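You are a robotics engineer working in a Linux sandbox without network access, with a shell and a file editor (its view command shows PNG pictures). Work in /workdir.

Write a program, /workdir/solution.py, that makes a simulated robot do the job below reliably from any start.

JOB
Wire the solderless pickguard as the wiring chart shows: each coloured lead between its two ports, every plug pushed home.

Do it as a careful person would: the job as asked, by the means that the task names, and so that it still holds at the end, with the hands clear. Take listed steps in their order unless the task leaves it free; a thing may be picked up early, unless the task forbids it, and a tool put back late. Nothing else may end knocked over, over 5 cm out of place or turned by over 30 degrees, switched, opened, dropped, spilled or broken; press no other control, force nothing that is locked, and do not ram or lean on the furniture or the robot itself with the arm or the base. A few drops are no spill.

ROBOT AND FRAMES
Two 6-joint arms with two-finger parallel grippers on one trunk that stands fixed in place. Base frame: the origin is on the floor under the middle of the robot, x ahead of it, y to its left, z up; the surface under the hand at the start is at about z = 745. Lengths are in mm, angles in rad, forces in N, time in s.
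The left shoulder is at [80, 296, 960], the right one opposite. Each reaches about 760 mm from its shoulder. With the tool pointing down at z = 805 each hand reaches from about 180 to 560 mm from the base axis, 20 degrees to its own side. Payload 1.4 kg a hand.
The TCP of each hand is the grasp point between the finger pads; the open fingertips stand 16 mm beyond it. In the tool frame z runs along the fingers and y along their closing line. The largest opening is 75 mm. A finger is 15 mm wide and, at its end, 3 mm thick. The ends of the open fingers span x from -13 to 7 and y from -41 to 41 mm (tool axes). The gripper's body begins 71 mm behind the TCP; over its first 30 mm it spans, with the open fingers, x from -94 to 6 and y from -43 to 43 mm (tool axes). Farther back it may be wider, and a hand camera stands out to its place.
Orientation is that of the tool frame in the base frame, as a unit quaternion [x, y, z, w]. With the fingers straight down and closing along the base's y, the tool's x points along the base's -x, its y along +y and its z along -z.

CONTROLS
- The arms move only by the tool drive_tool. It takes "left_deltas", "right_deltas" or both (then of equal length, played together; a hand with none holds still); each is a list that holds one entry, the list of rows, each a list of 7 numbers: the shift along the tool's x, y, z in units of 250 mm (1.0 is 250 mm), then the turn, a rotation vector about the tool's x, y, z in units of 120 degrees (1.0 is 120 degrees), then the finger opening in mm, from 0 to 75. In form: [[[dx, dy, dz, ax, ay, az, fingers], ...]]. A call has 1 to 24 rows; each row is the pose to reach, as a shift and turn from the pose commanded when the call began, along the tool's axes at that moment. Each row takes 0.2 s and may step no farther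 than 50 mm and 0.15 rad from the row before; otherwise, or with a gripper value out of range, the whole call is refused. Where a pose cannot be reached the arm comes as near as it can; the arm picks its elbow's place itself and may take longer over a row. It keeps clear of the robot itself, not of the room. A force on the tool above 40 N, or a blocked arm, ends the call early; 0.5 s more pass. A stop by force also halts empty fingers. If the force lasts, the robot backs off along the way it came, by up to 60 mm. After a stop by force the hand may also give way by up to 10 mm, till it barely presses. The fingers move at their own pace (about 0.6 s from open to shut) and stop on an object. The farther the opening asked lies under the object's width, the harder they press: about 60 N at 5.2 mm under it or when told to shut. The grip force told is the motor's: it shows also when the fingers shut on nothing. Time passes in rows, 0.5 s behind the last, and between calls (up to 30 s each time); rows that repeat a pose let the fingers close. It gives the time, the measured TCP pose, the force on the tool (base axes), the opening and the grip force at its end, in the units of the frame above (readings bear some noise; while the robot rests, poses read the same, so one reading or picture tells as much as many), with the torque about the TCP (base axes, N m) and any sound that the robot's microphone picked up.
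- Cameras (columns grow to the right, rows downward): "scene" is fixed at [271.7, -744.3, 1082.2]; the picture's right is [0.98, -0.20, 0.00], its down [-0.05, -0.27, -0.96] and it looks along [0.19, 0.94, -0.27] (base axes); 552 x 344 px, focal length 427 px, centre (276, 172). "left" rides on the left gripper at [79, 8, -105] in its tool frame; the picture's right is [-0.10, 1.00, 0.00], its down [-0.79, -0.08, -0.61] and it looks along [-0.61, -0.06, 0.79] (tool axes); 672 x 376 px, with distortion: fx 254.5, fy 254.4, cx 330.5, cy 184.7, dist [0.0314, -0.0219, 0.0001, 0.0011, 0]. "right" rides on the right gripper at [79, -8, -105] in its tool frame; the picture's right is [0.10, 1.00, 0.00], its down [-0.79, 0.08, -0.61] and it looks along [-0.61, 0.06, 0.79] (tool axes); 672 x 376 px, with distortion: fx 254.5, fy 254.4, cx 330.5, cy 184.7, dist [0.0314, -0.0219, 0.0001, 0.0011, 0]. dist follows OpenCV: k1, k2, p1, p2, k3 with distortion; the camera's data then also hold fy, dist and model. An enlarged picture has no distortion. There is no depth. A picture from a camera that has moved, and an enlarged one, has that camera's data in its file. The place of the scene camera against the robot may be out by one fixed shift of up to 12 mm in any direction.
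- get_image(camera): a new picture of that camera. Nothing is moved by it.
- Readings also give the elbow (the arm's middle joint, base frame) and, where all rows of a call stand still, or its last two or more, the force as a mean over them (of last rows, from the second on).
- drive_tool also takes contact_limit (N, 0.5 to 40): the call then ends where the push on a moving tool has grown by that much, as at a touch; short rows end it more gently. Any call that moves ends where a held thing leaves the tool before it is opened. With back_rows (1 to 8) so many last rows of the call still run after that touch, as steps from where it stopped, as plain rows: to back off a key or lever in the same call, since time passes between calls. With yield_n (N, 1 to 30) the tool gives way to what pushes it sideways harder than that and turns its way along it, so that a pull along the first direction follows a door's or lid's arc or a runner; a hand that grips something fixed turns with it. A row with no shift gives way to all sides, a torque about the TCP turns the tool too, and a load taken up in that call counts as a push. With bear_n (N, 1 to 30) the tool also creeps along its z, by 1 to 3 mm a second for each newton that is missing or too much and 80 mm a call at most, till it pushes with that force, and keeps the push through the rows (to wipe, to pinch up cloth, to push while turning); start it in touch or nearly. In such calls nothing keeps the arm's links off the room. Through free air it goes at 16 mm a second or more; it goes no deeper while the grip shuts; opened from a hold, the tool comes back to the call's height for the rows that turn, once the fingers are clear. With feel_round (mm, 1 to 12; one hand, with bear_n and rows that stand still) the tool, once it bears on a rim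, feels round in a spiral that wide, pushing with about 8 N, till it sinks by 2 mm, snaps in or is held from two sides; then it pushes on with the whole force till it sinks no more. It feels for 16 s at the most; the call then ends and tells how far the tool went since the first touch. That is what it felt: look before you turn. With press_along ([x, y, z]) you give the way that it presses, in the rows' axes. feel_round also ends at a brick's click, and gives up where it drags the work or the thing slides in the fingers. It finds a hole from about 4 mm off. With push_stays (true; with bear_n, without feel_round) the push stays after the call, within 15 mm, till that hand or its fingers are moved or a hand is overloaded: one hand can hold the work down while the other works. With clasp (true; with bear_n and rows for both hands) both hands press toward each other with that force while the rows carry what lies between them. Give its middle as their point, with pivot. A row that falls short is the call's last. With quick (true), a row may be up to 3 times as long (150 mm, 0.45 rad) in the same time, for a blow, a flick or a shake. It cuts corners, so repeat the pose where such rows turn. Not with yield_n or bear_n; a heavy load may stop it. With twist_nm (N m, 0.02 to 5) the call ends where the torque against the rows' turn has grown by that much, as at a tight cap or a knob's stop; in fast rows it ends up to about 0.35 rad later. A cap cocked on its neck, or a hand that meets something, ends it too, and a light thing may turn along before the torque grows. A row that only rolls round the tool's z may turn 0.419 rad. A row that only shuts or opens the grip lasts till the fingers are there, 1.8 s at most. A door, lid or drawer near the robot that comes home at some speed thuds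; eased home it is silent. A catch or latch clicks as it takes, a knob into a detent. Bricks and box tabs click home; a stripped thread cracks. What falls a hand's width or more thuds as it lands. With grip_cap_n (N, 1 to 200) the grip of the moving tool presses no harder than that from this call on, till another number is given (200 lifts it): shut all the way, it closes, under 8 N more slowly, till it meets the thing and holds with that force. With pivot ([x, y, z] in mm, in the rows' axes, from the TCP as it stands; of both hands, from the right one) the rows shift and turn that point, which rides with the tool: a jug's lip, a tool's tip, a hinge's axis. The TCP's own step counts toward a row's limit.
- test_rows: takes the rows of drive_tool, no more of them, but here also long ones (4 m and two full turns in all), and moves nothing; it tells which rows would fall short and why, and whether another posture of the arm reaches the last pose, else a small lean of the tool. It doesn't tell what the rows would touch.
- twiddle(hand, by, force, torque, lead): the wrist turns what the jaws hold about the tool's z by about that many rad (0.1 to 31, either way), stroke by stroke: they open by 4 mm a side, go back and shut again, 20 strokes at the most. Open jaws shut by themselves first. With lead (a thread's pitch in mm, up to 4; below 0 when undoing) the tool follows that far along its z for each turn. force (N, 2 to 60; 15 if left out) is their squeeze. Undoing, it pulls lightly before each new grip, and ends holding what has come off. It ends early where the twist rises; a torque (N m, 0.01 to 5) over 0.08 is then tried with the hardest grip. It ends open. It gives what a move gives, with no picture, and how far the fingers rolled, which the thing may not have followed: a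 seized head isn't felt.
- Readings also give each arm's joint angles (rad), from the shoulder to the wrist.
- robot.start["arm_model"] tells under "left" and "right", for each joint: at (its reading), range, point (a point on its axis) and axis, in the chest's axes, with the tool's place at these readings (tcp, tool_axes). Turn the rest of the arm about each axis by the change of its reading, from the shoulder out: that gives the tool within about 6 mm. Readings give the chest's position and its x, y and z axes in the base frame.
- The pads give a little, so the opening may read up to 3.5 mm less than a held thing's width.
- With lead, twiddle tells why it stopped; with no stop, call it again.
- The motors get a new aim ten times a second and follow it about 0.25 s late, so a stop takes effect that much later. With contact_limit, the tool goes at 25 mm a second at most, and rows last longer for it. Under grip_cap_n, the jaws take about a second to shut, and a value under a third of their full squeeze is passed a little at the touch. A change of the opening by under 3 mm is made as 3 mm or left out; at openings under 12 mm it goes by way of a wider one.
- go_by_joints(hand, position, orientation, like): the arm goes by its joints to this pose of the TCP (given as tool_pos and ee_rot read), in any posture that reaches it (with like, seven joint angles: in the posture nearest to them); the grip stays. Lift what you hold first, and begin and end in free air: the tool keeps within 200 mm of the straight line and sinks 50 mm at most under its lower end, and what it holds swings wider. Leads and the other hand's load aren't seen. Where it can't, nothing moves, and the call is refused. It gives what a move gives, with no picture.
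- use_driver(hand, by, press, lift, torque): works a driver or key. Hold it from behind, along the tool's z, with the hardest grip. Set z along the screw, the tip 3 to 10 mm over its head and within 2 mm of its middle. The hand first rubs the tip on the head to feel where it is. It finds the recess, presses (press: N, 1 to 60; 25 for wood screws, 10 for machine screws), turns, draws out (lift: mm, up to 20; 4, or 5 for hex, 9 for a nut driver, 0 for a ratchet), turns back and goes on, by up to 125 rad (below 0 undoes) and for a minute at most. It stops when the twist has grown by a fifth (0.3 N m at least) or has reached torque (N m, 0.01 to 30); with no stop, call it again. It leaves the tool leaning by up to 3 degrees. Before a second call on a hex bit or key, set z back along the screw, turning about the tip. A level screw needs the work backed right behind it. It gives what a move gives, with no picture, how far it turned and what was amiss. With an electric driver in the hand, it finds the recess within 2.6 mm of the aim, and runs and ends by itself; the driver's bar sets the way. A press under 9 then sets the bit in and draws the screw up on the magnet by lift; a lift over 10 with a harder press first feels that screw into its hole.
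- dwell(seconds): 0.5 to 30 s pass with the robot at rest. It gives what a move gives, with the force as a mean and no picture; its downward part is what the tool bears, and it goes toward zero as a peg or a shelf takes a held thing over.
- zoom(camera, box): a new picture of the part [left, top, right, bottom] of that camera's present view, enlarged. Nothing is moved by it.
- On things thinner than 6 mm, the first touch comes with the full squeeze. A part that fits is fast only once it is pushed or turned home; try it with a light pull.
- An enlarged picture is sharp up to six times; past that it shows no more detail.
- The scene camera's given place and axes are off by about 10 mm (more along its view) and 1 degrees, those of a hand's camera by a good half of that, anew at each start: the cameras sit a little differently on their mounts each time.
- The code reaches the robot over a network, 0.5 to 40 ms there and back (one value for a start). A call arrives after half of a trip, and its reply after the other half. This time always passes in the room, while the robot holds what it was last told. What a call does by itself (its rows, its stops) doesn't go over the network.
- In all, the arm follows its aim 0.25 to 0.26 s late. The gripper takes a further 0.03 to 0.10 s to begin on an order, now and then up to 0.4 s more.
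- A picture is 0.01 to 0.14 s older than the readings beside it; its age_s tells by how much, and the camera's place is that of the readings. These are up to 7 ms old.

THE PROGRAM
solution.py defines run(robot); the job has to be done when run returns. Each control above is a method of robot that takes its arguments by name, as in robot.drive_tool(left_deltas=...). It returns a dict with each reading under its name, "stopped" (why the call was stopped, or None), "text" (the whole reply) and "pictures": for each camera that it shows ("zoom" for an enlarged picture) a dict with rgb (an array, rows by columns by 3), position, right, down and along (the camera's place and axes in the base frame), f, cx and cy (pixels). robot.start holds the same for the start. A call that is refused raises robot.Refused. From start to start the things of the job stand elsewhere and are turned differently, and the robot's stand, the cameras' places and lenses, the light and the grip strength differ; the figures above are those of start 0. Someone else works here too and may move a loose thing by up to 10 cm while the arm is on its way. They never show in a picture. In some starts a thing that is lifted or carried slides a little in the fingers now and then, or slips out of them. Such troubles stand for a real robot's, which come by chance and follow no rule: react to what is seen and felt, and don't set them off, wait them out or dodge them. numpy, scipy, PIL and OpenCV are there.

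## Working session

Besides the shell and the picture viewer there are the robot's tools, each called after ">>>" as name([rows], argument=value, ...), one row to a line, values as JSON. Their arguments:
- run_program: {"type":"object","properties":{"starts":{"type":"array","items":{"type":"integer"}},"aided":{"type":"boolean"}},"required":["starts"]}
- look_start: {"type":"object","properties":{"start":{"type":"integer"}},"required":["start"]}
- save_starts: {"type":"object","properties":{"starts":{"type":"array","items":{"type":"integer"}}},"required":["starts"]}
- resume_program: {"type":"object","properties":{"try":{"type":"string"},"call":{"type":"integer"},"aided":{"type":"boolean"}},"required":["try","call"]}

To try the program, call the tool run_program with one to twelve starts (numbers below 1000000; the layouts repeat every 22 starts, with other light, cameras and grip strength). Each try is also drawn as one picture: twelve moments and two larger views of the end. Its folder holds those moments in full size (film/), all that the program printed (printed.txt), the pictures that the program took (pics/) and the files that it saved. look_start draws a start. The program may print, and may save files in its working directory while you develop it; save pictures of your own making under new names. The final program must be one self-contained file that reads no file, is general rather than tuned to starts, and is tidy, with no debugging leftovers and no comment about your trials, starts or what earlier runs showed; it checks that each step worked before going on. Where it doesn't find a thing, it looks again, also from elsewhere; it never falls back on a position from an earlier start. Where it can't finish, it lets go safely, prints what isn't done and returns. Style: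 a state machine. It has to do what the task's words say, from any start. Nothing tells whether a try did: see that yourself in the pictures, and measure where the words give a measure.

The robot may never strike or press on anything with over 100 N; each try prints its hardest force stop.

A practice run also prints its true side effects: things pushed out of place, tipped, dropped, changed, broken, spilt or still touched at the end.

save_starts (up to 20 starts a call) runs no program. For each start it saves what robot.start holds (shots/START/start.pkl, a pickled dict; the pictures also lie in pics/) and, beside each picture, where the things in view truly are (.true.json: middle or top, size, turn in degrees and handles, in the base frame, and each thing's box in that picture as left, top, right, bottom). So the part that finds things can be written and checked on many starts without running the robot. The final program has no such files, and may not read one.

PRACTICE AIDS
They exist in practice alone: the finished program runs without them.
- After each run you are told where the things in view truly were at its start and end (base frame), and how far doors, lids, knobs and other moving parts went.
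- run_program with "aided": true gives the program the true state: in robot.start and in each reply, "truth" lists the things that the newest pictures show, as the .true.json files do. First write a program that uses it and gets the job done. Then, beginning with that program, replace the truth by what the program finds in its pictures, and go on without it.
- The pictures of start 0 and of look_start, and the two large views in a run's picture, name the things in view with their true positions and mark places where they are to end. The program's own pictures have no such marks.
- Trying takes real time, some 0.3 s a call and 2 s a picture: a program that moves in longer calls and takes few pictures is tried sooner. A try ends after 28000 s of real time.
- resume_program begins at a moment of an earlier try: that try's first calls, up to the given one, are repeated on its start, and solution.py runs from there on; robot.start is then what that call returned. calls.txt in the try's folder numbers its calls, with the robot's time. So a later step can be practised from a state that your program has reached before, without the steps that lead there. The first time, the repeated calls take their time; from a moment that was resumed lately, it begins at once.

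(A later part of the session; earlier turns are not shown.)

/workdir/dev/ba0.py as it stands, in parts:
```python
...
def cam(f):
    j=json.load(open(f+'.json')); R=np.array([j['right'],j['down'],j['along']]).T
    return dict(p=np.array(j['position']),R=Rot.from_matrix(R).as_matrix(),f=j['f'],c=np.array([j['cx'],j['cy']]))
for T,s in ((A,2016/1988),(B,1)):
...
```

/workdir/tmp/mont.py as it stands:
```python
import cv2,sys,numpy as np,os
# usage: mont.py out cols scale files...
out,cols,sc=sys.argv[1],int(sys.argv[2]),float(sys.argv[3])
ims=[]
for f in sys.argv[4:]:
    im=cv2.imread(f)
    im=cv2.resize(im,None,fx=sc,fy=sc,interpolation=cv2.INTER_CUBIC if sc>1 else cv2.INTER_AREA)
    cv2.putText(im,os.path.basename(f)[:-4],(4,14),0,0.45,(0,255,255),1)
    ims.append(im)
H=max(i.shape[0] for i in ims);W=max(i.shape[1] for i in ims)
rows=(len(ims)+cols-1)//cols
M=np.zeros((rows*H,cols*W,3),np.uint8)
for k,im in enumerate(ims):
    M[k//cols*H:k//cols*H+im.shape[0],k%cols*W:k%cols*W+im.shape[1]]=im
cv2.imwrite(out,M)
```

```bash
cd /workdir; cat > dev/trk0.py <<'EOF'
"""parametric model + edge BA (development only)"""
import numpy as np, json, pickle, cv2, glob
from scipy.spatial.transform import Rotation as Rot
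PORTS=dict(N=(383.6,145.3),M=(383.6,117.3),B=(383.6,89.3),OUT=(383.6,61.3),NECK=(441,136),MIDDLE=(441,78),BRIDGE=(441,20),VIN=(401.3,21.9),VOUT=(401.3,-6.5),TONE=(367.7,7.8),TIN=(363.6,-36),TOUT=(363.6,-64.3),BASS=(319.3,-78.8),SIG=(443.8,-61.3),V9=(443.8,-89.5),BAT=(485.6,-75.3))
P0={}
for n,(x,y) in PORTS.items(): P0[n+'x']=x;P0[n+'y']=y;P0[n+'z']=797
P0.update(hx=2.65,hy=4.0,rx=3.3,ry=4.8,px=7.5,py=8.5,zpcb=787,zpu=787,zbat=787,zbase=754,zrack=754,plx=5,ply=6,pur=10,pux0=431,pux1=495)
RECT=dict(sel=(353,395,48,158),vol=(342,410,-20,35),tre=(334,374,-76,-23),bas=(298,330,-96,-62),jac=(412,455,-102,-48),bat=(472,534,-92,-58),base=(295,539,-114,204),rl=(320,520,235,379),rr=(320,520,-289,-145))
for n,v in RECT.items():
    for k,a in zip(('x0','x1','y0','y1'),v): P0[n+k]=a
KIND=dict(dark=(1/3,1/3,1/3),light=(-1/3,-1/3,-1/3),green=(1,-.4,0),wood=(-.6,0,1.2),any=(0,0,0))
def rect(x0,x1,y0,y1,z,step,margin):
    P=[];N=[]
    for a,(v,s) in ((0,(x0,-1)),(0,(x1,1)),(1,(y0,-1)),(1,(y1,1))):
        lo,hi=((y0,y1),(x0,x1))[a]
        for t in np.linspace(0,1,step[1-a]):
            p=[0,0,z];p[a]=v;p[1-a]=lo+margin+t*(hi-lo-2*margin);n=[0,0,0];n[a]=s;P.append(p);N.append(n)
    return np.array(P,float),np.array(N,float)
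def model(q,plugs=True):
    E=[];boxes=[]
    def add(PN,kind,thick,tag,w=1): E.append((PN[0],PN[1],kind,thick,tag,w))
    for n in PORTS:
        x,y,z=q[n+'x'],q[n+'y'],q[n+'z']
        add(rect(x-q['hx'],x+q['hx'],y-q['hy'],y+q['hy'],z,(4,6),.9),'dark',0,'hole')
        add(rect(x-q['px'],x+q['px'],y-q['py'],y+q['py'],z,(6,6),1.5),'light',10,'port')
        boxes.append((x-q['px'],x+q['px'],y-q['py'],y+q['py'],z-10,z))
    for n in RECT:
        r=[q[n+k] for k in ('x0','x1','y0','y1')]; st=[int((RECT[n][1]-RECT[n][0])/4),int((RECT[n][3]-RECT[n][2])/4)]
        if n=='bat': add(rect(*r,q['zbat'],st,3),'dark',30,n); boxes.append((*r,755,q['zbat']))
        elif n in('base','rl','rr'): z=q['zbase' if n=='base' else 'zrack']; add(rect(*r,z,[s//2 for s in st],3),'wood',12,n); boxes.append((*r,z-12,z))
        else: add(rect(*r,q['zpcb'],st,2),'green',1.6,'pcb'); boxes.append((*r,q['zpcb']-1.6,q['zpcb']))
    for n in ('NECK','MIDDLE','BRIDGE'):
        y=q[n+'y'];P=[];N=[]
        for s,xc in ((-1,q['pux0']),(1,q['pux1'])):
            for a in np.linspace(-1.4,1.4,7): d=np.array([s*np.cos(a),np.sin(a),0]);P.append([xc,y,q['zpu']]+d*q['pur']);N.append(d)
            for t in np.linspace(0,1,14): P.append([q['pux0']+t*(q['pux1']-q['pux0']),y+s*q['pur'],q['zpu']]);N.append([0,s,0])
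        add((np.array(P),np.array(N,float)),'dark',12,'pu'); boxes.append((q['pux0']-5,q['pux1']+5,y-9,y+9,775,q['zpu']))
    if plugs:
      for y in (250,288,326,364,-160,-198,-236,-274):
        for x in (340,500):
            add(rect(x-q['plx'],x+q['plx'],y-q['ply'],y+q['ply'],769.6,(4,5),1.5),'any',16,'plug'); boxes.append((x-5,x+5,y-6,y+6,754,769.5))
    P=np.vstack([e[0] for e in E]);N=np.vstack([e[1] for e in E]);rep=lambda i:np.concatenate([[e[i]]*len(e[0]) for e in E])
    return P,N,rep(2),rep(3),rep(4),np.array(boxes)
def load(k):
    j=json.load(open(k+'.json')); R=Rot.from_matrix(np.array([j['right'],j['down'],j['along']]).T).as_matrix()
    im=cv2.GaussianBlur(cv2.imread(k+'.png')[:,:,::-1].astype(np.float32),(0,0),0.7)
    return dict(p=np.array(j['position']),R=R,p0=np.array(j['position']),R0=R,f=j['f'],c=np.array([j['cx'],j['cy']])-0.5,im=im,k=k)
def proj(c,P):
    q=(P-c['p'])@c['R']; return q[:,:2]/q[:,2:]*c['f']+c['c'],q
def hidden(P,C,boxes):
    d=C-P; o=P+d/np.linalg.norm(d,axis=1)[:,None]*1.2
    with np.errstate(divide='ignore',invalid='ignore'):
        t0=(boxes[None,:,0::2]-.0-o[:,None])/d[:,None]; t1=(boxes[None,:,1::2]-o[:,None])/d[:,None]
    lo=np.minimum(t0,t1).max(2);hi=np.maximum(t0,t1).min(2)
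    return ((hi>np.maximum(lo,0))).any(1)
def select(c,M,creases=False):
    P,N,kind,th,tag,boxes=M
    front=((c['p']-P)*N).sum(1)>0
    dz=np.where(front&(th<3),-th,0)
    Q=P+np.c_[0*dz,0*dz,dz]
    uv,q=proj(c,Q);H,W=c['im'].shape[:2]
    ok=(q[:,2]>30)&(uv[:,0]>4)&(uv[:,0]<W-5)&(uv[:,1]>4)&(uv[:,1]<H-5)
    ok&=~(front&(th>3)) | (creases&np.isin(tag,['port','base','rl','rr']))
    i=np.nonzero(ok)[0]; i=i[~hidden(Q[i]+N[i]*.2,c['p'],boxes)]
    # fingers
    T=np.cross([0,0,1],N[i]);u2,_=proj(c,Q[i]+T*.1);t=u2-uv[i];t/=np.linalg.norm(t,axis=1)[:,None];n=np.c_[t[:,1],-t[:,0]]
    u3,_=proj(c,Q[i]+N[i]*.1);n*=np.sign(((u3-uv[i])*n).sum(1))[:,None]
    w=np.array([KIND[k] for k in kind[i]]).reshape(-1,3); w[front[i]&(th[i]>3)]=KIND['light']
    return i,dz[i],uv[i],n,w
def search(c,uv,n,w,rng):
    s=np.arange(-rng-1,rng+1.01,0.5); m=(uv[:,None]+n[:,None]*s[None,:,None]).astype(np.float32)
    t=np.c_[-n[:,1],n[:,0]].astype(np.float32)[:,None]
    pr=sum(cv2.remap(c['im'],m[...,0]+k*t[...,0],m[...,1]+k*t[...,1],cv2.INTER_LINEAR,borderMode=cv2.BORDER_REPLICATE) for k in(-1,0,1))/3
    d=pr[:,2:]-pr[:,:-2]; sc=np.where(np.abs(w).sum(1)[:,None]>0,(d*w[:,None]).sum(2),np.linalg.norm(d,axis=2)/1.7)
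    s=s[1:-1]; j=(sc*np.exp(-.5*(s/rng/1.0)**2))[:,1:-1].argmax(1)+1; r=np.arange(len(j))
    for _ in range(2): j=np.clip(j+(sc[r,j+1]>sc[r,j])*1-(sc[r,j-1]>sc[r,j])*1,1,len(s)-2)
    a,b,e=sc[r,j-1],sc[r,j],sc[r,j+1]; ok=(b>=a)&(b>=e)&(b>5)
    return s[j]+0.25*(a-e)/np.minimum(a-2*b+e,-1e-6),b,ok
def jac(c,q,n):
    g=np.c_[n*c['f']/q[:,2:],-(n*q[:,:2]).sum(1)*c['f']/q[:,2]**2]
    return np.c_[-g,np.cross(g,q)],g   # camera shift, turn in camera axes
def upd(c,x): c['p']=c['p']+c['R']@x[:3];c['R']=c['R']@Rot.from_rotvec(x[3:]).as_matrix()
def coarse(c,M,rng):
    i,dz,uv,n,w=select(c,M,True); s=max(1,rng/15)
    im=cv2.GaussianBlur(c['im'],(0,0),s*.8);gx=cv2.Sobel(im,-1,1,0);gy=cv2.Sobel(im,-1,0,1);H,W=im.shape[:2]
    k=np.abs(w).sum(1)>0;uv,n,w=uv[k],n[k],w[k];best=(-1,0,0)
    for du in np.arange(-rng,rng+1,s):
        for dv in np.arange(-rng,rng+1,s):
            u=np.clip(uv[:,0]+du,0,W-1).round().astype(int);v=np.clip(uv[:,1]+dv,0,H-1).round().astype(int)
            sc=np.tanh(((gx[v,u]*n[:,:1]+gy[v,u]*n[:,1:])*w).sum(1)/40).sum()
            if sc>best[0]:best=(sc,du,dv)
    upd(c,np.r_[0,0,0,best[2]/c['f'],-best[1]/c['f'],0])
def fit(c,M,rngs=(6,4,3,2,2)):
    for rng in rngs:
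        i,dz,uv,n,w=select(c,M,True);o,b,ok=search(c,uv,n,w,rng)
        _,q=proj(c,M[0][i]+np.c_[0*dz,0*dz,dz]);J,_=jac(c,q,n);x=np.zeros(6)
        for _ in range(6):
            e=o-J@x;wt=ok*np.minimum(b/20,1)/(1+(e/(rng/3))**2)**2
            x=np.linalg.solve((J.T*wt)@J+np.diag([.02]*3+[400]*3),(J.T*wt)@o)
        upd(c,x)
    return (ok&(np.abs(e)<1)).sum(),len(i),np.median(np.abs(e[ok]))
def draw(c,M,name):
    i,dz,uv,n,w=select(c,M,True);o,b,ok=search(c,uv,n,w,2)
    im=cv2.resize(c['im'][:,:,::-1].astype(np.uint8),None,fx=2,fy=2)
    for p,g in zip(uv,ok&(np.abs(o)<1)): cv2.circle(im,tuple((p*2+.5).round().astype(int)),1,(0,255,0) if g else (0,0,255),-1)
    cv2.imwrite(name,im)
def ba(cams,q,rng,free=None):
    names=free or list(q);M=model(q);dP=[]
    for k in names: dP.append(model({**q,k:q[k]+1})[0]-M[0])
    dP=np.array(dP);rows=[];nq=len(names)
    for c in cams:
        i,dz,uv,n,w=select(c,M);o,b,ok=search(c,uv,n,w,rng);_,qq=proj(c,M[0][i]+np.c_[0*dz,0*dz,dz]);J,g=jac(c,qq,n)
        Jq=np.einsum('knd,nd->nk',dP[:,i],g@c['R'].T);rows.append((J,Jq,o,ok*np.minimum(b/20,1)*np.where(M[4][i]=='hole',2,1),M[4][i]))
    x=np.zeros(nq+6*len(cams))
    for it in range(8):
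        A=np.diag([.05]*nq+([.005]*3+[100]*3)*len(cams));B=np.zeros(len(x));es=[]
        for k,(J,Jq,o,w0,tag) in enumerate(rows):
            idx=np.r_[np.arange(nq),nq+6*k+np.arange(6)];F=np.c_[Jq,J];e=o-F@x[idx];wt=w0/(1+(e/(rng/3))**2)**(1 if it<4 else 2)
            A[np.ix_(idx,idx)]+=(F.T*wt)@F;B[idx]+=(F.T*wt)@o;es.append(e[w0>0])
        x=np.linalg.solve(A,B)
    for k,v in zip(names,x): q[k]+=v
    for k,c in enumerate(cams): upd(c,x[nq+6*k:nq+6*k+6])
    return np.median(np.abs(np.concatenate(es)))
EOF
cat > dev/ba2.py <<'EOF'
import sys;sys.path.insert(0,'dev')
from trk0 import *
old,_=pickle.load(open('dev/ba0.pkl','rb'));q=dict(P0);M=model(q);cams=[]
for k,o in old.items():
    c=load(k);c['p'],c['R']=o['p'],o['R'];print(k[-8:],fit(c,M));cams.append(c)
for k in sorted(glob.glob('runs/005_start*/pics/*zoom.png')):
    c=load(k[:-4]);coarse(c,M,c['f']*.09);r=fit(c,M,(8,6,6,4,4,3,2,2));print(k[-24:],r)
    if r[0]>0.4*r[1]:cams.append(c)
for rng in (6,5,4,4,3,3,2,2,2): print(ba(cams,q,rng))
print({k:round(float(v),2) for k,v in q.items()})
M=model(q)
for j in (1,5,18,24,29,35): draw(cams[j],M,f'tmp/d{j:02d}.png')
pickle.dump((q,[{k:v for k,v in c.items() if k!='im'} for c in cams]),open('dev/ba2.pkl','wb'))
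EOF
rm -f tmp/d*.png; time python3 dev/ba2.py;  python3 tmp/mont.py tmp/a.png 2 0.75 tmp/d*.png
```

```text
006_zoom (np.int64(249), 337, np.float64(0.5243093475511544))
003_zoom (np.int64(46), 101, np.float64(0.12185623110726539))
008_zoom (np.int64(68), 95, np.float64(0.2433842874013011))
010_zoom (np.int64(377), 491, np.float64(0.4157246041784757))
012_zoom (np.int64(104), 162, np.float64(0.1873326605337962))
015_zoom (np.int64(638), 841, np.float64(0.3885347632195878))
017_zoom (np.int64(165), 261, np.float64(0.4527237563567577))
019_zoom (np.int64(329), 470, np.float64(0.23301647119645263))
022_zoom (np.int64(314), 436, np.float64(0.3991388940333899))
024_zoom (np.int64(339), 502, np.float64(0.35875348567140863))
027_zoom (np.int64(186), 243, np.float64(0.3757316621491875))
036_zoom (np.int64(87), 178, np.float64(0.457257430591165))
038_zoom (np.int64(63), 93, np.float64(0.2248631485609111))
041_zoom (np.int64(294), 491, np.float64(0.5214715455737237))
043_zoom (np.int64(386), 607, np.float64(0.5088760114839906))
045_zoom (np.int64(277), 421, np.float64(0.42030625751814765))
047_zoom (np.int64(226), 328, np.float64(0.5232660688516261))
049_zoom (np.int64(237), 358, np.float64(0.4132561374722752))
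052_zoom (np.int64(382), 543, np.float64(0.45044744861517105))
054_zoom (np.int64(280), 543, np.float64(0.6067441295441816))
056_zoom (np.int64(377), 629, np.float64(0.5339740407505618))
059_zoom (np.int64(158), 233, np.float64(0.28000765187383025))
009_zoom (np.int64(395), 534, np.float64(0.30842693878810495))
018_zoom (np.int64(53), 70, np.float64(0.2092378467273957))
start0/pics/003_zoom.png (np.int64(662), 940, np.float64(0.33182784853062297))
start0/pics/004_zoom.png (np.int64(53), 83, np.float64(0.1948923799385931))
start0/pics/007_zoom.png (np.int64(269), 1080, np.float64(0.6273389814514276))
start0/pics/008_zoom.png (np.int64(48), 117, np.float64(0.29289412516952484))
start0/pics/010_zoom.png (np.int64(764), 1334, np.float64(0.3569815283312876))
start0/pics/011_zoom.png (np.int64(90), 203, np.float64(0.33336776367930193))
start0/pics/013_zoom.png (np.int64(780), 1383, np.float64(0.31071520653335905))
start0/pics/014_zoom.png (np.int64(310), 545, np.float64(0.4361910915624722))
start0/pics/016_zoom.png (np.int64(1088), 1294, np.float64(0.3049327193164164))
start0/pics/017_zoom.png (np.int64(569), 721, np.float64(0.39881069809706793))
start0/pics/020_zoom.png (np.int64(938), 1128, np.float64(0.31390223971222325))
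start0/pics/021_zoom.png (np.int64(299), 425, np.float64(0.4474269367504552))
start0/pics/023_zoom.png (np.int64(113), 285, np.float64(0.41853555098334894))
start0/pics/024_zoom.png (np.int64(63), 99, np.float64(0.18618986751620364))
start0/pics/026_zoom.png (np.int64(348), 1279, np.float64(0.40585529934883124))
start0/pics/027_zoom.png (np.int64(35), 73, np.float64(0.20939873068016346))
start0/pics/030_zoom.png (np.int64(834), 1329, np.float64(0.27141285296478945))
start0/pics/031_zoom.png (np.int64(45), 139, np.float64(0.35176684895692156))
start8/pics/003_zoom.png (np.int64(690), 1011, np.float64(0.3247929336235187))
start8/pics/004_zoom.png (np.int64(41), 90, np.float64(0.5039809917310957))
start8/pics/007_zoom.png (np.int64(728), 1182, np.float64(0.38624641912299684))
start8/pics/008_zoom.png (np.int64(53), 205, np.float64(0.22513363381503926))
start8/pics/010_zoom.png (np.int64(774), 1350, np.float64(0.3441662593816572))
start8/pics/011_zoom.png (np.int64(121), 457, np.float64(0.6068796167330643))
start8/pics/013_zoom.png (np.int64(826), 1339, np.float64(0.3384818861916762))
start8/pics/014_zoom.png (np.int64(301), 509, np.float64(0.4536024400490166))
start8/pics/016_zoom.png (np.int64(1030), 1270, np.float64(0.29840340779501434))
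start8/pics/017_zoom.png (np.int64(681), 934, np.float64(0.4520953281958915))
start8/pics/020_zoom.png (np.int64(910), 1139, np.float64(0.3233547443840381))
start8/pics/021_zoom.png (np.int64(286), 422, np.float64(0.39244125601719865))
start8/pics/023_zoom.png (np.int64(168), 260, np.float64(0.2908385832448716))
start8/pics/024_zoom.png (np.int64(25), 101, np.float64(0.2482965188134162))
start8/pics/026_zoom.png (np.int64(512), 1254, np.float64(0.3877564414609388))
start8/pics/027_zoom.png (np.int64(25), 75, np.float64(0.3415614740851166))
start8/pics/030_zoom.png (np.int64(880), 1310, np.float64(0.3389583580794136))
start8/pics/031_zoom.png (np.int64(46), 246, np.float64(0.7110234440807569))
0.1841132727509408
0.17173860516094325
0.16492573304382344
0.16463273957327734
0.15894826488847008
0.15912569308886645
0.1537792795372998
0.15346918156909525
0.15307133079653523
{'Nx': 383.15, 'Ny': 144.11, 'Nz': 796.32, 'Mx': 383.15, 'My': 116.13, 'Mz': 796.32, 'Bx': 383.16, 'By': 88.11, 'Bz': 796.31, 'OUTx': 383.16, 'OUTy': 60.13, 'OUTz': 796.35, 'NECKx': 440.16, 'NECKy': 135.11, 'NECKz': 796.33, 'MIDDLEx': 440.2, 'MIDDLEy': 77.1, 'MIDDLEz': 796.29, 'BRIDGEx': 440.24, 'BRIDGEy': 19.1, 'BRIDGEz': 796.28, 'VINx': 400.16, 'VINy': 21.13, 'VINz': 796.36, 'VOUTx': 400.18, 'VOUTy': -6.9, 'VOUTz': 796.34, 'TONEx': 367.16, 'TONEy': 7.13, 'TONEz': 796.33, 'TINx': 363.15, 'TINy': -35.92, 'TINz': 796.28, 'TOUTx': 363.17, 'TOUTy': -63.96, 'TOUTz': 796.27, 'BASSx': 319.1, 'BASSy': -77.95, 'BASSz': 796.24, 'SIGx': 442.27, 'SIGy': -60.93, 'SIGz': 796.29, 'V9x': 442.27, 'V9y': -88.97, 'V9z': 796.31, 'BATx': 484.26, 'BATy': -74.93, 'BATz': 796.35, 'hx': 2.71, 'hy': 4.03, 'rx': 3.3, 'ry': 4.8, 'px': 7.18, 'py': 8.22, 'zpcb': 785.68, 'zpu': 785.56, 'zbat': 785.11, 'zbase': 749.04, 'zrack': 752.45, 'plx':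 4.93, 'ply': 5.74, 'pur': 9.99, 'pux0': 430.83, 'pux1': 493.37, 'selx0': 352.13, 'selx1': 394.12, 'sely0': 47.18, 'sely1': 157.09, 'volx0': 341.09, 'volx1': 409.13, 'voly0': -19.81, 'voly1': 34.09, 'trex0': 334.1, 'trex1': 374.1, 'trey0': -75.89, 'trey1': -24.03, 'basx0': 300.22, 'basx1': 330.01, 'basy0': -94.78, 'basy1': -61.11, 'jacx0': 411.25, 'jacx1': 453.25, 'jacy0': -101.92, 'jacy1': -47.96, 'batx0': 472.0, 'batx1': 536.64, 'baty0': -91.53, 'baty1': -58.29, 'basex0': 290.17, 'basex1': 542.11, 'basey0': -114.87, 'basey1': 205.06, 'rlx0': 319.8, 'rlx1': 520.42, 'rly0': 233.01, 'rly1': 381.19, 'rrx0': 319.53, 'rrx1': 520.32, 'rry0': -291.44, 'rry1': -142.98}
real	0m15.593s
user	0m16.660s
sys	0m0.380s
```

View /workdir/tmp/a.png

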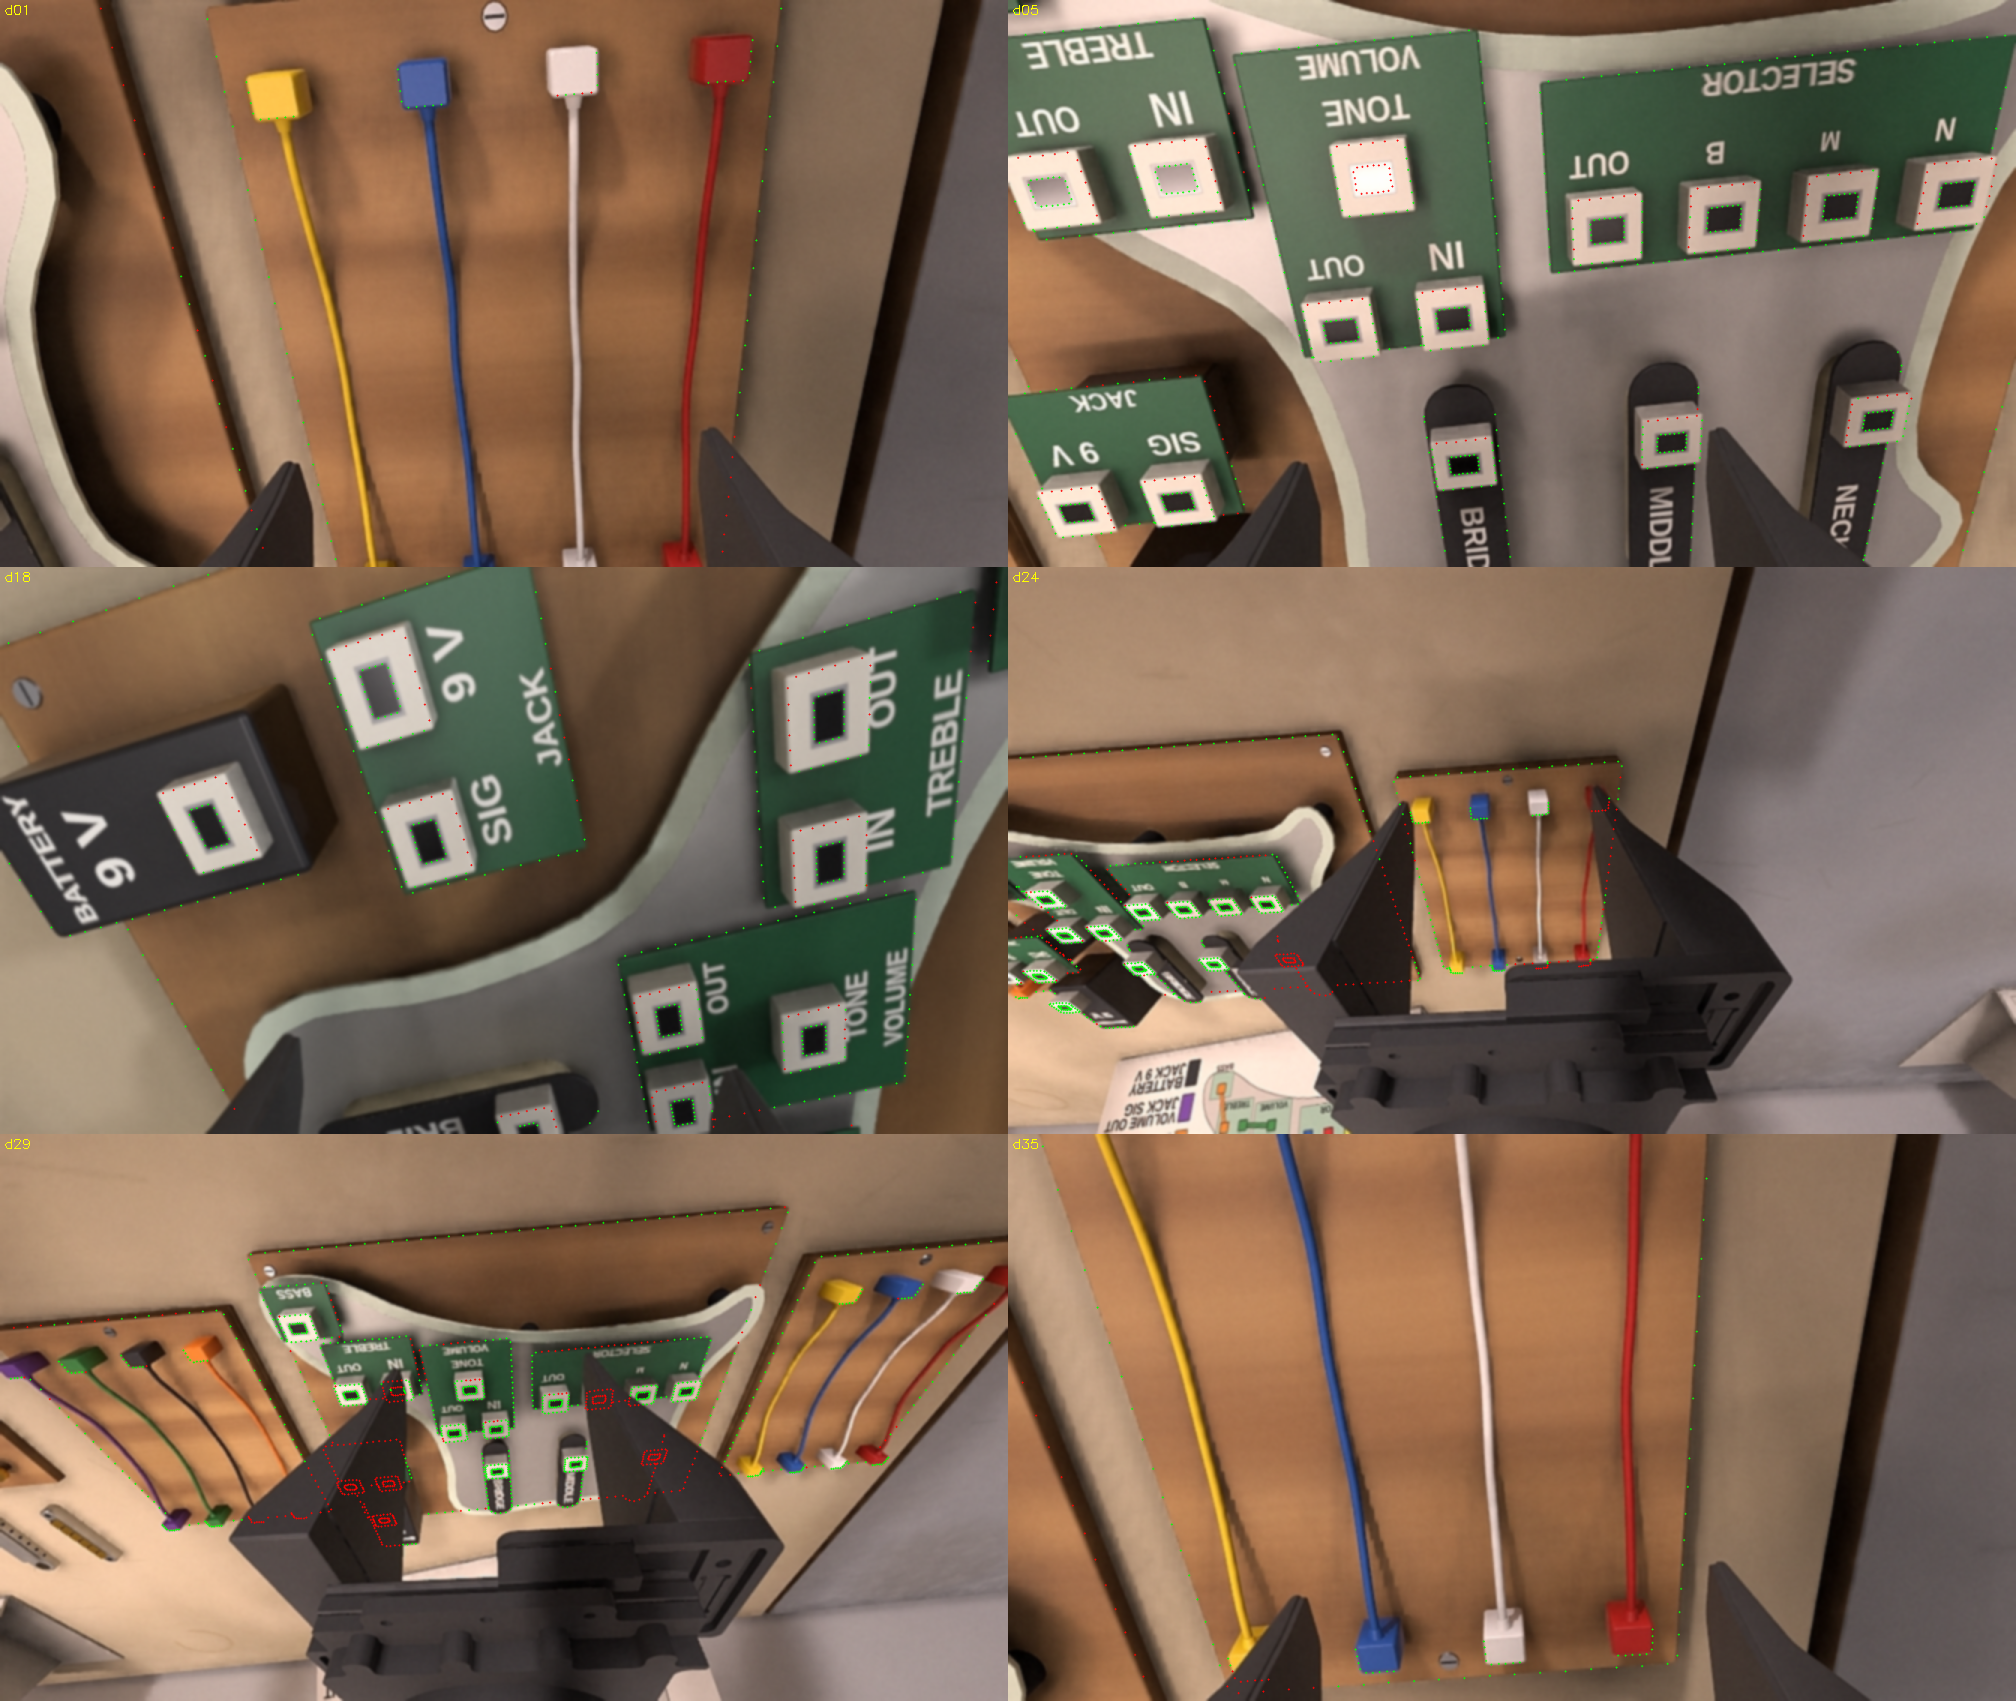

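```bash
cd /workdir; cat > dev/geo.py <<'EOF'
import numpy as np
import cv2
from scipy.spatial.transform import Rotation as Rot

# ---------------------------------------------------------------------------
# Frames
# ---------------------------------------------------------------------------


def frame(R=None, p=(0, 0, 0)):
    T = np.eye(4)
    if R is not None:
        T[:3, :3] = R
    T[:3, 3] = p
    return T


def shift(x, y, z):
    return frame(p=(x, y, z))


def turn(axis, degrees):
    return frame(Rot.from_euler(axis, degrees, degrees=True).as_matrix())


def inv(T):
    return frame(T[:3, :3].T, -T[:3, :3].T @ T[:3, 3])


def apply(T, points):
    return np.asarray(points, float) @ T[:3, :3].T + T[:3, 3]


def twist(x):
    """The frame of a shift x[:3] and a rotation vector x[3:]."""
    return frame(Rot.from_rotvec(x[3:]).as_matrix(), x[:3])


def untwist(T):
    return np.r_[T[:3, 3], Rot.from_matrix(T[:3, :3]).as_rotvec()]


def blend(A, B, s):
    return A @ twist(untwist(inv(A) @ B) * s)


def unit(v):
    return v / np.maximum(np.linalg.norm(v, axis=-1, keepdims=True), 1e-9)


def angle(A, B):
    return float(np.degrees(np.linalg.norm(untwist(inv(A) @ B)[3:])))


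class Chain:
    """The six moving joints of one arm, in the base frame."""

    def __init__(self, model, reading):
        chest = frame(np.array(reading["chest axes"]).T, reading["chest position"])
        self.used = [i for i, (lo, hi) in enumerate(model["range"]) if hi > lo]
        self.at = np.array(model["at"])[self.used]
        self.low, self.high = np.array(model["range"])[self.used].T
        self.points = apply(chest, np.array(model["point"])[self.used])
        self.axes = unit(np.array(model["axis"])[self.used] @ chest[:3, :3].T)
        tool = Rot.from_matrix(np.array(model["tool_axes"]).T).as_matrix()
        self.tool = chest @ frame(tool, model["tcp"])
        self.cross = [np.cross(np.eye(3), a) for a in self.axes]

    def forward(self, q):
        """The tool's frame, and its Jacobian in base axes."""
        T, points, axes = np.eye(4), [], []
        for point, axis, K, a in zip(self.points, self.axes, self.cross, q - self.at):
            points.append(apply(T, point))
            axes.append(T[:3, :3] @ axis)
            R = np.eye(3) + np.sin(a) * K + (1 - np.cos(a)) * K @ K
            T = T @ frame(R, point - R @ point)
        T = T @ self.tool
        axes = np.array(axes)
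        return T, np.vstack([np.cross(axes, T[:3, 3] - np.array(points)).T, axes.T])

    def inverse(self, goal, q):
        """Joint angles for a tool frame, starting from q; None if there are none."""
        scale = np.array([1, 1, 1, 200, 200, 200])
        for _ in range(40):
            T, J = self.forward(q)
            miss = np.r_[goal[:3, 3] - T[:3, 3], Rot.from_matrix(goal[:3, :3] @ T[:3, :3].T).as_rotvec()] * scale
            if np.linalg.norm(miss) < 0.005:
                return q
            J = J * scale[:, None]
            step = np.linalg.solve(J.T @ J + 4 * np.eye(6), J.T @ miss)
            q = np.clip(q + step * min(1, 0.4 / np.abs(step).max()), self.low, self.high)
        return None

    def room(self, q):
        """How far the joints are from their ends, in rad."""
        return -1.0 if q is None else float(np.minimum(q - self.low, self.high - q).min())
EOF
cat > solution.py <<'EOF'
import sys,pickle; sys.path.insert(0,'/workdir/dev')
from geo import *
def run(robot):
    st={'r':robot.start}; log=[]
    def pose(h): r=st['r']; return frame(Rot.from_quat(r[h+'_ee_rot']).as_matrix(),r[h+'_tool_pos'])
    cmd={h:pose(h) for h in('left','right')}
    def rows(h,Ts,g,**kw):
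        rs=[[*(x[:3]/250),*(x[3:]/(2*np.pi/3)),g] for x in (untwist(inv(cmd[h])@T) for T in Ts)]
        r=robot.drive_tool(**{h+'_deltas':[[[float(v) for v in x] for x in rs]]},**kw); st['r']=r; cmd[h]=Ts[-1]
        log.append(('move',h,cmd[h],r))
        ex=[l for l in r['text'].split('\n') if not l.startswith(('left_','right_','chest','t:','left joints','right joints'))]
        if ex or r['stopped']: print(ex,r['stopped'])
        return r
    def go(h,T,g=75):
        x=untwist(inv(cmd[h])@T); n=int(max(np.linalg.norm(x[:3])/35,np.linalg.norm(x[3:])/0.13))+1
        return rows(h,[blend(cmd[h],T,k/n) for k in range(1,n+1)],g)
    def O(p,yaw=0,pitch=0): return shift(*p)@turn('z',yaw)@turn('y',180-pitch)
    def shots(h,boxes=([0,0,672,376],)):
        for b in boxes:
            r=robot.zoom(camera=h,box=b); log.append(('pic',h,b,st['r'],r['pictures']['zoom']))
    go('left',O([250,400,950]))
    for p,y,pi in (([300,-220,850],0,0),([320,-140,850],0,0),([310,-70,860],0,0),([320,30,870],0,0),([400,-30,890],0,0),([400,-130,900],0,0),([450,-240,850],0,0),([330,-140,830],60,0),([420,-130,860],80,10),([400,-130,860],0,0),([400,-130,860],-60,0),([400,20,850],30,15),([330,-100,840],0,30),([480,-70,830],0,20),([360,-40,830],0,0)):
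        go('right',O(p,y,pi)); shots('right')
    # small moves
    T=cmd['right']
    for ax in range(3):
        for d in list(np.arange(1,9)*.75)+list(6-np.arange(1,17)*.75)+[0]:
            v=np.zeros(3);v[ax]=d; rows('right',[shift(*v)@T],75)
            if ax==1 and abs(d)%1.5==0: shots('right',([224,20,448,146],))
    rng=np.random.default_rng(0)
    for k in range(6):
        go('right',shift(*rng.normal(size=3)*[15,15,3])@T@twist(np.r_[0,0,0,rng.normal(size=3)*.08])); go('right',T)
        shots('right',([224,20,448,146],))
    go('right',O([330,-330,850]))
    for g in (75,40,20,0):
        rows('right',[cmd['right']]*4,g); shots('right',([224,80,448,206],))
    c=robot.start['pictures']['scene']
    def side():
        d=pose('right')[:3,3]-c['position'];u=c['cx']+c['f']*d@c['right']/(d@c['along']);v=c['cy']+c['f']*d@c['down']/(d@c['along'])
        r=robot.zoom(camera='scene',box=[int(u-46),int(v-29),int(u+46),int(v+29)]); log.append(('pic','scene',None,st['r'],r['pictures']['zoom']))
    side(); go('right',O([330,-330,850],-90),0); side(); rows('right',[cmd['right']]*4,20); side()
    pickle.dump((robot.start,log),open('log.pkl','wb'))
EOF
```

```text
(no output)
```

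>>> run_program(starts=[0])

```text
start 0: the program ran to its end; ended at 105 s after 151 calls; force stops 0; side effects: none; picture: runs/006_start0/film.png
truly, at the start (base frame, mm): white lead middle [420.0, 326.0, 759.0]; white plug middle [340.0, 326.0, 758.0], turned 0.0 degrees; white plug middle [500.0, 326.0, 758.0], turned 180.0 degrees; yellow lead middle [420.0, 250.0, 759.0]; yellow plug middle [340.0, 250.0, 758.0], turned 0.0 degrees; yellow plug middle [500.0, 250.0, 758.0], turned 180.0 degrees; red lead middle [420.0, 364.0, 759.0]; red plug middle [340.0, 364.0, 758.0], turned 0.0 degrees; red plug middle [500.0, 364.0, 758.0], turned 180.0 degrees; blue lead middle [420.0, 288.0, 759.0]; blue plug middle [340.0, 288.0, 758.0], turned 0.0 degrees; blue plug middle [500.0, 288.0, 758.0], turned 180.0 degrees; green lead middle [420.0, -236.0, 759.0]; green plug middle [340.0, -236.0, 758.0], turned 0.0 degrees; green plug middle [500.0, -236.0, 758.0], turned 180.0 degrees; orange lead middle [420.0, -160.0, 759.0]
truly, at the end (base frame, mm): white lead middle [420.0, 326.0, 759.0]; white plug middle [340.0, 326.0, 758.0], turned 0.0 degrees; white plug middle [500.0, 326.0, 758.0], turned 180.0 degrees; yellow lead middle [420.0, 250.0, 759.0]; yellow plug middle [340.0, 250.0, 758.0], turned 0.0 degrees; yellow plug middle [500.0, 250.0, 758.0], turned 180.0 degrees; red lead middle [420.0, 364.0, 759.0]; red plug middle [340.0, 364.0, 758.0], turned 0.0 degrees; blue lead middle [420.0, 288.0, 759.0]; blue plug middle [340.0, 288.0, 758.0], turned 0.0 degrees; blue plug middle [500.0, 288.0, 758.0], turned 180.0 degrees; green lead middle [420.0, -236.0, 759.0]; green plug middle [340.0, -236.0, 758.0], turned 0.0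 degrees; green plug middle [500.0, -236.0, 758.0], turned 180.0 degrees; orange lead middle [420.0, -160.0, 759.0]; orange plug middle [340.0, -160.0, 758.0], turned 0.0 degrees
```

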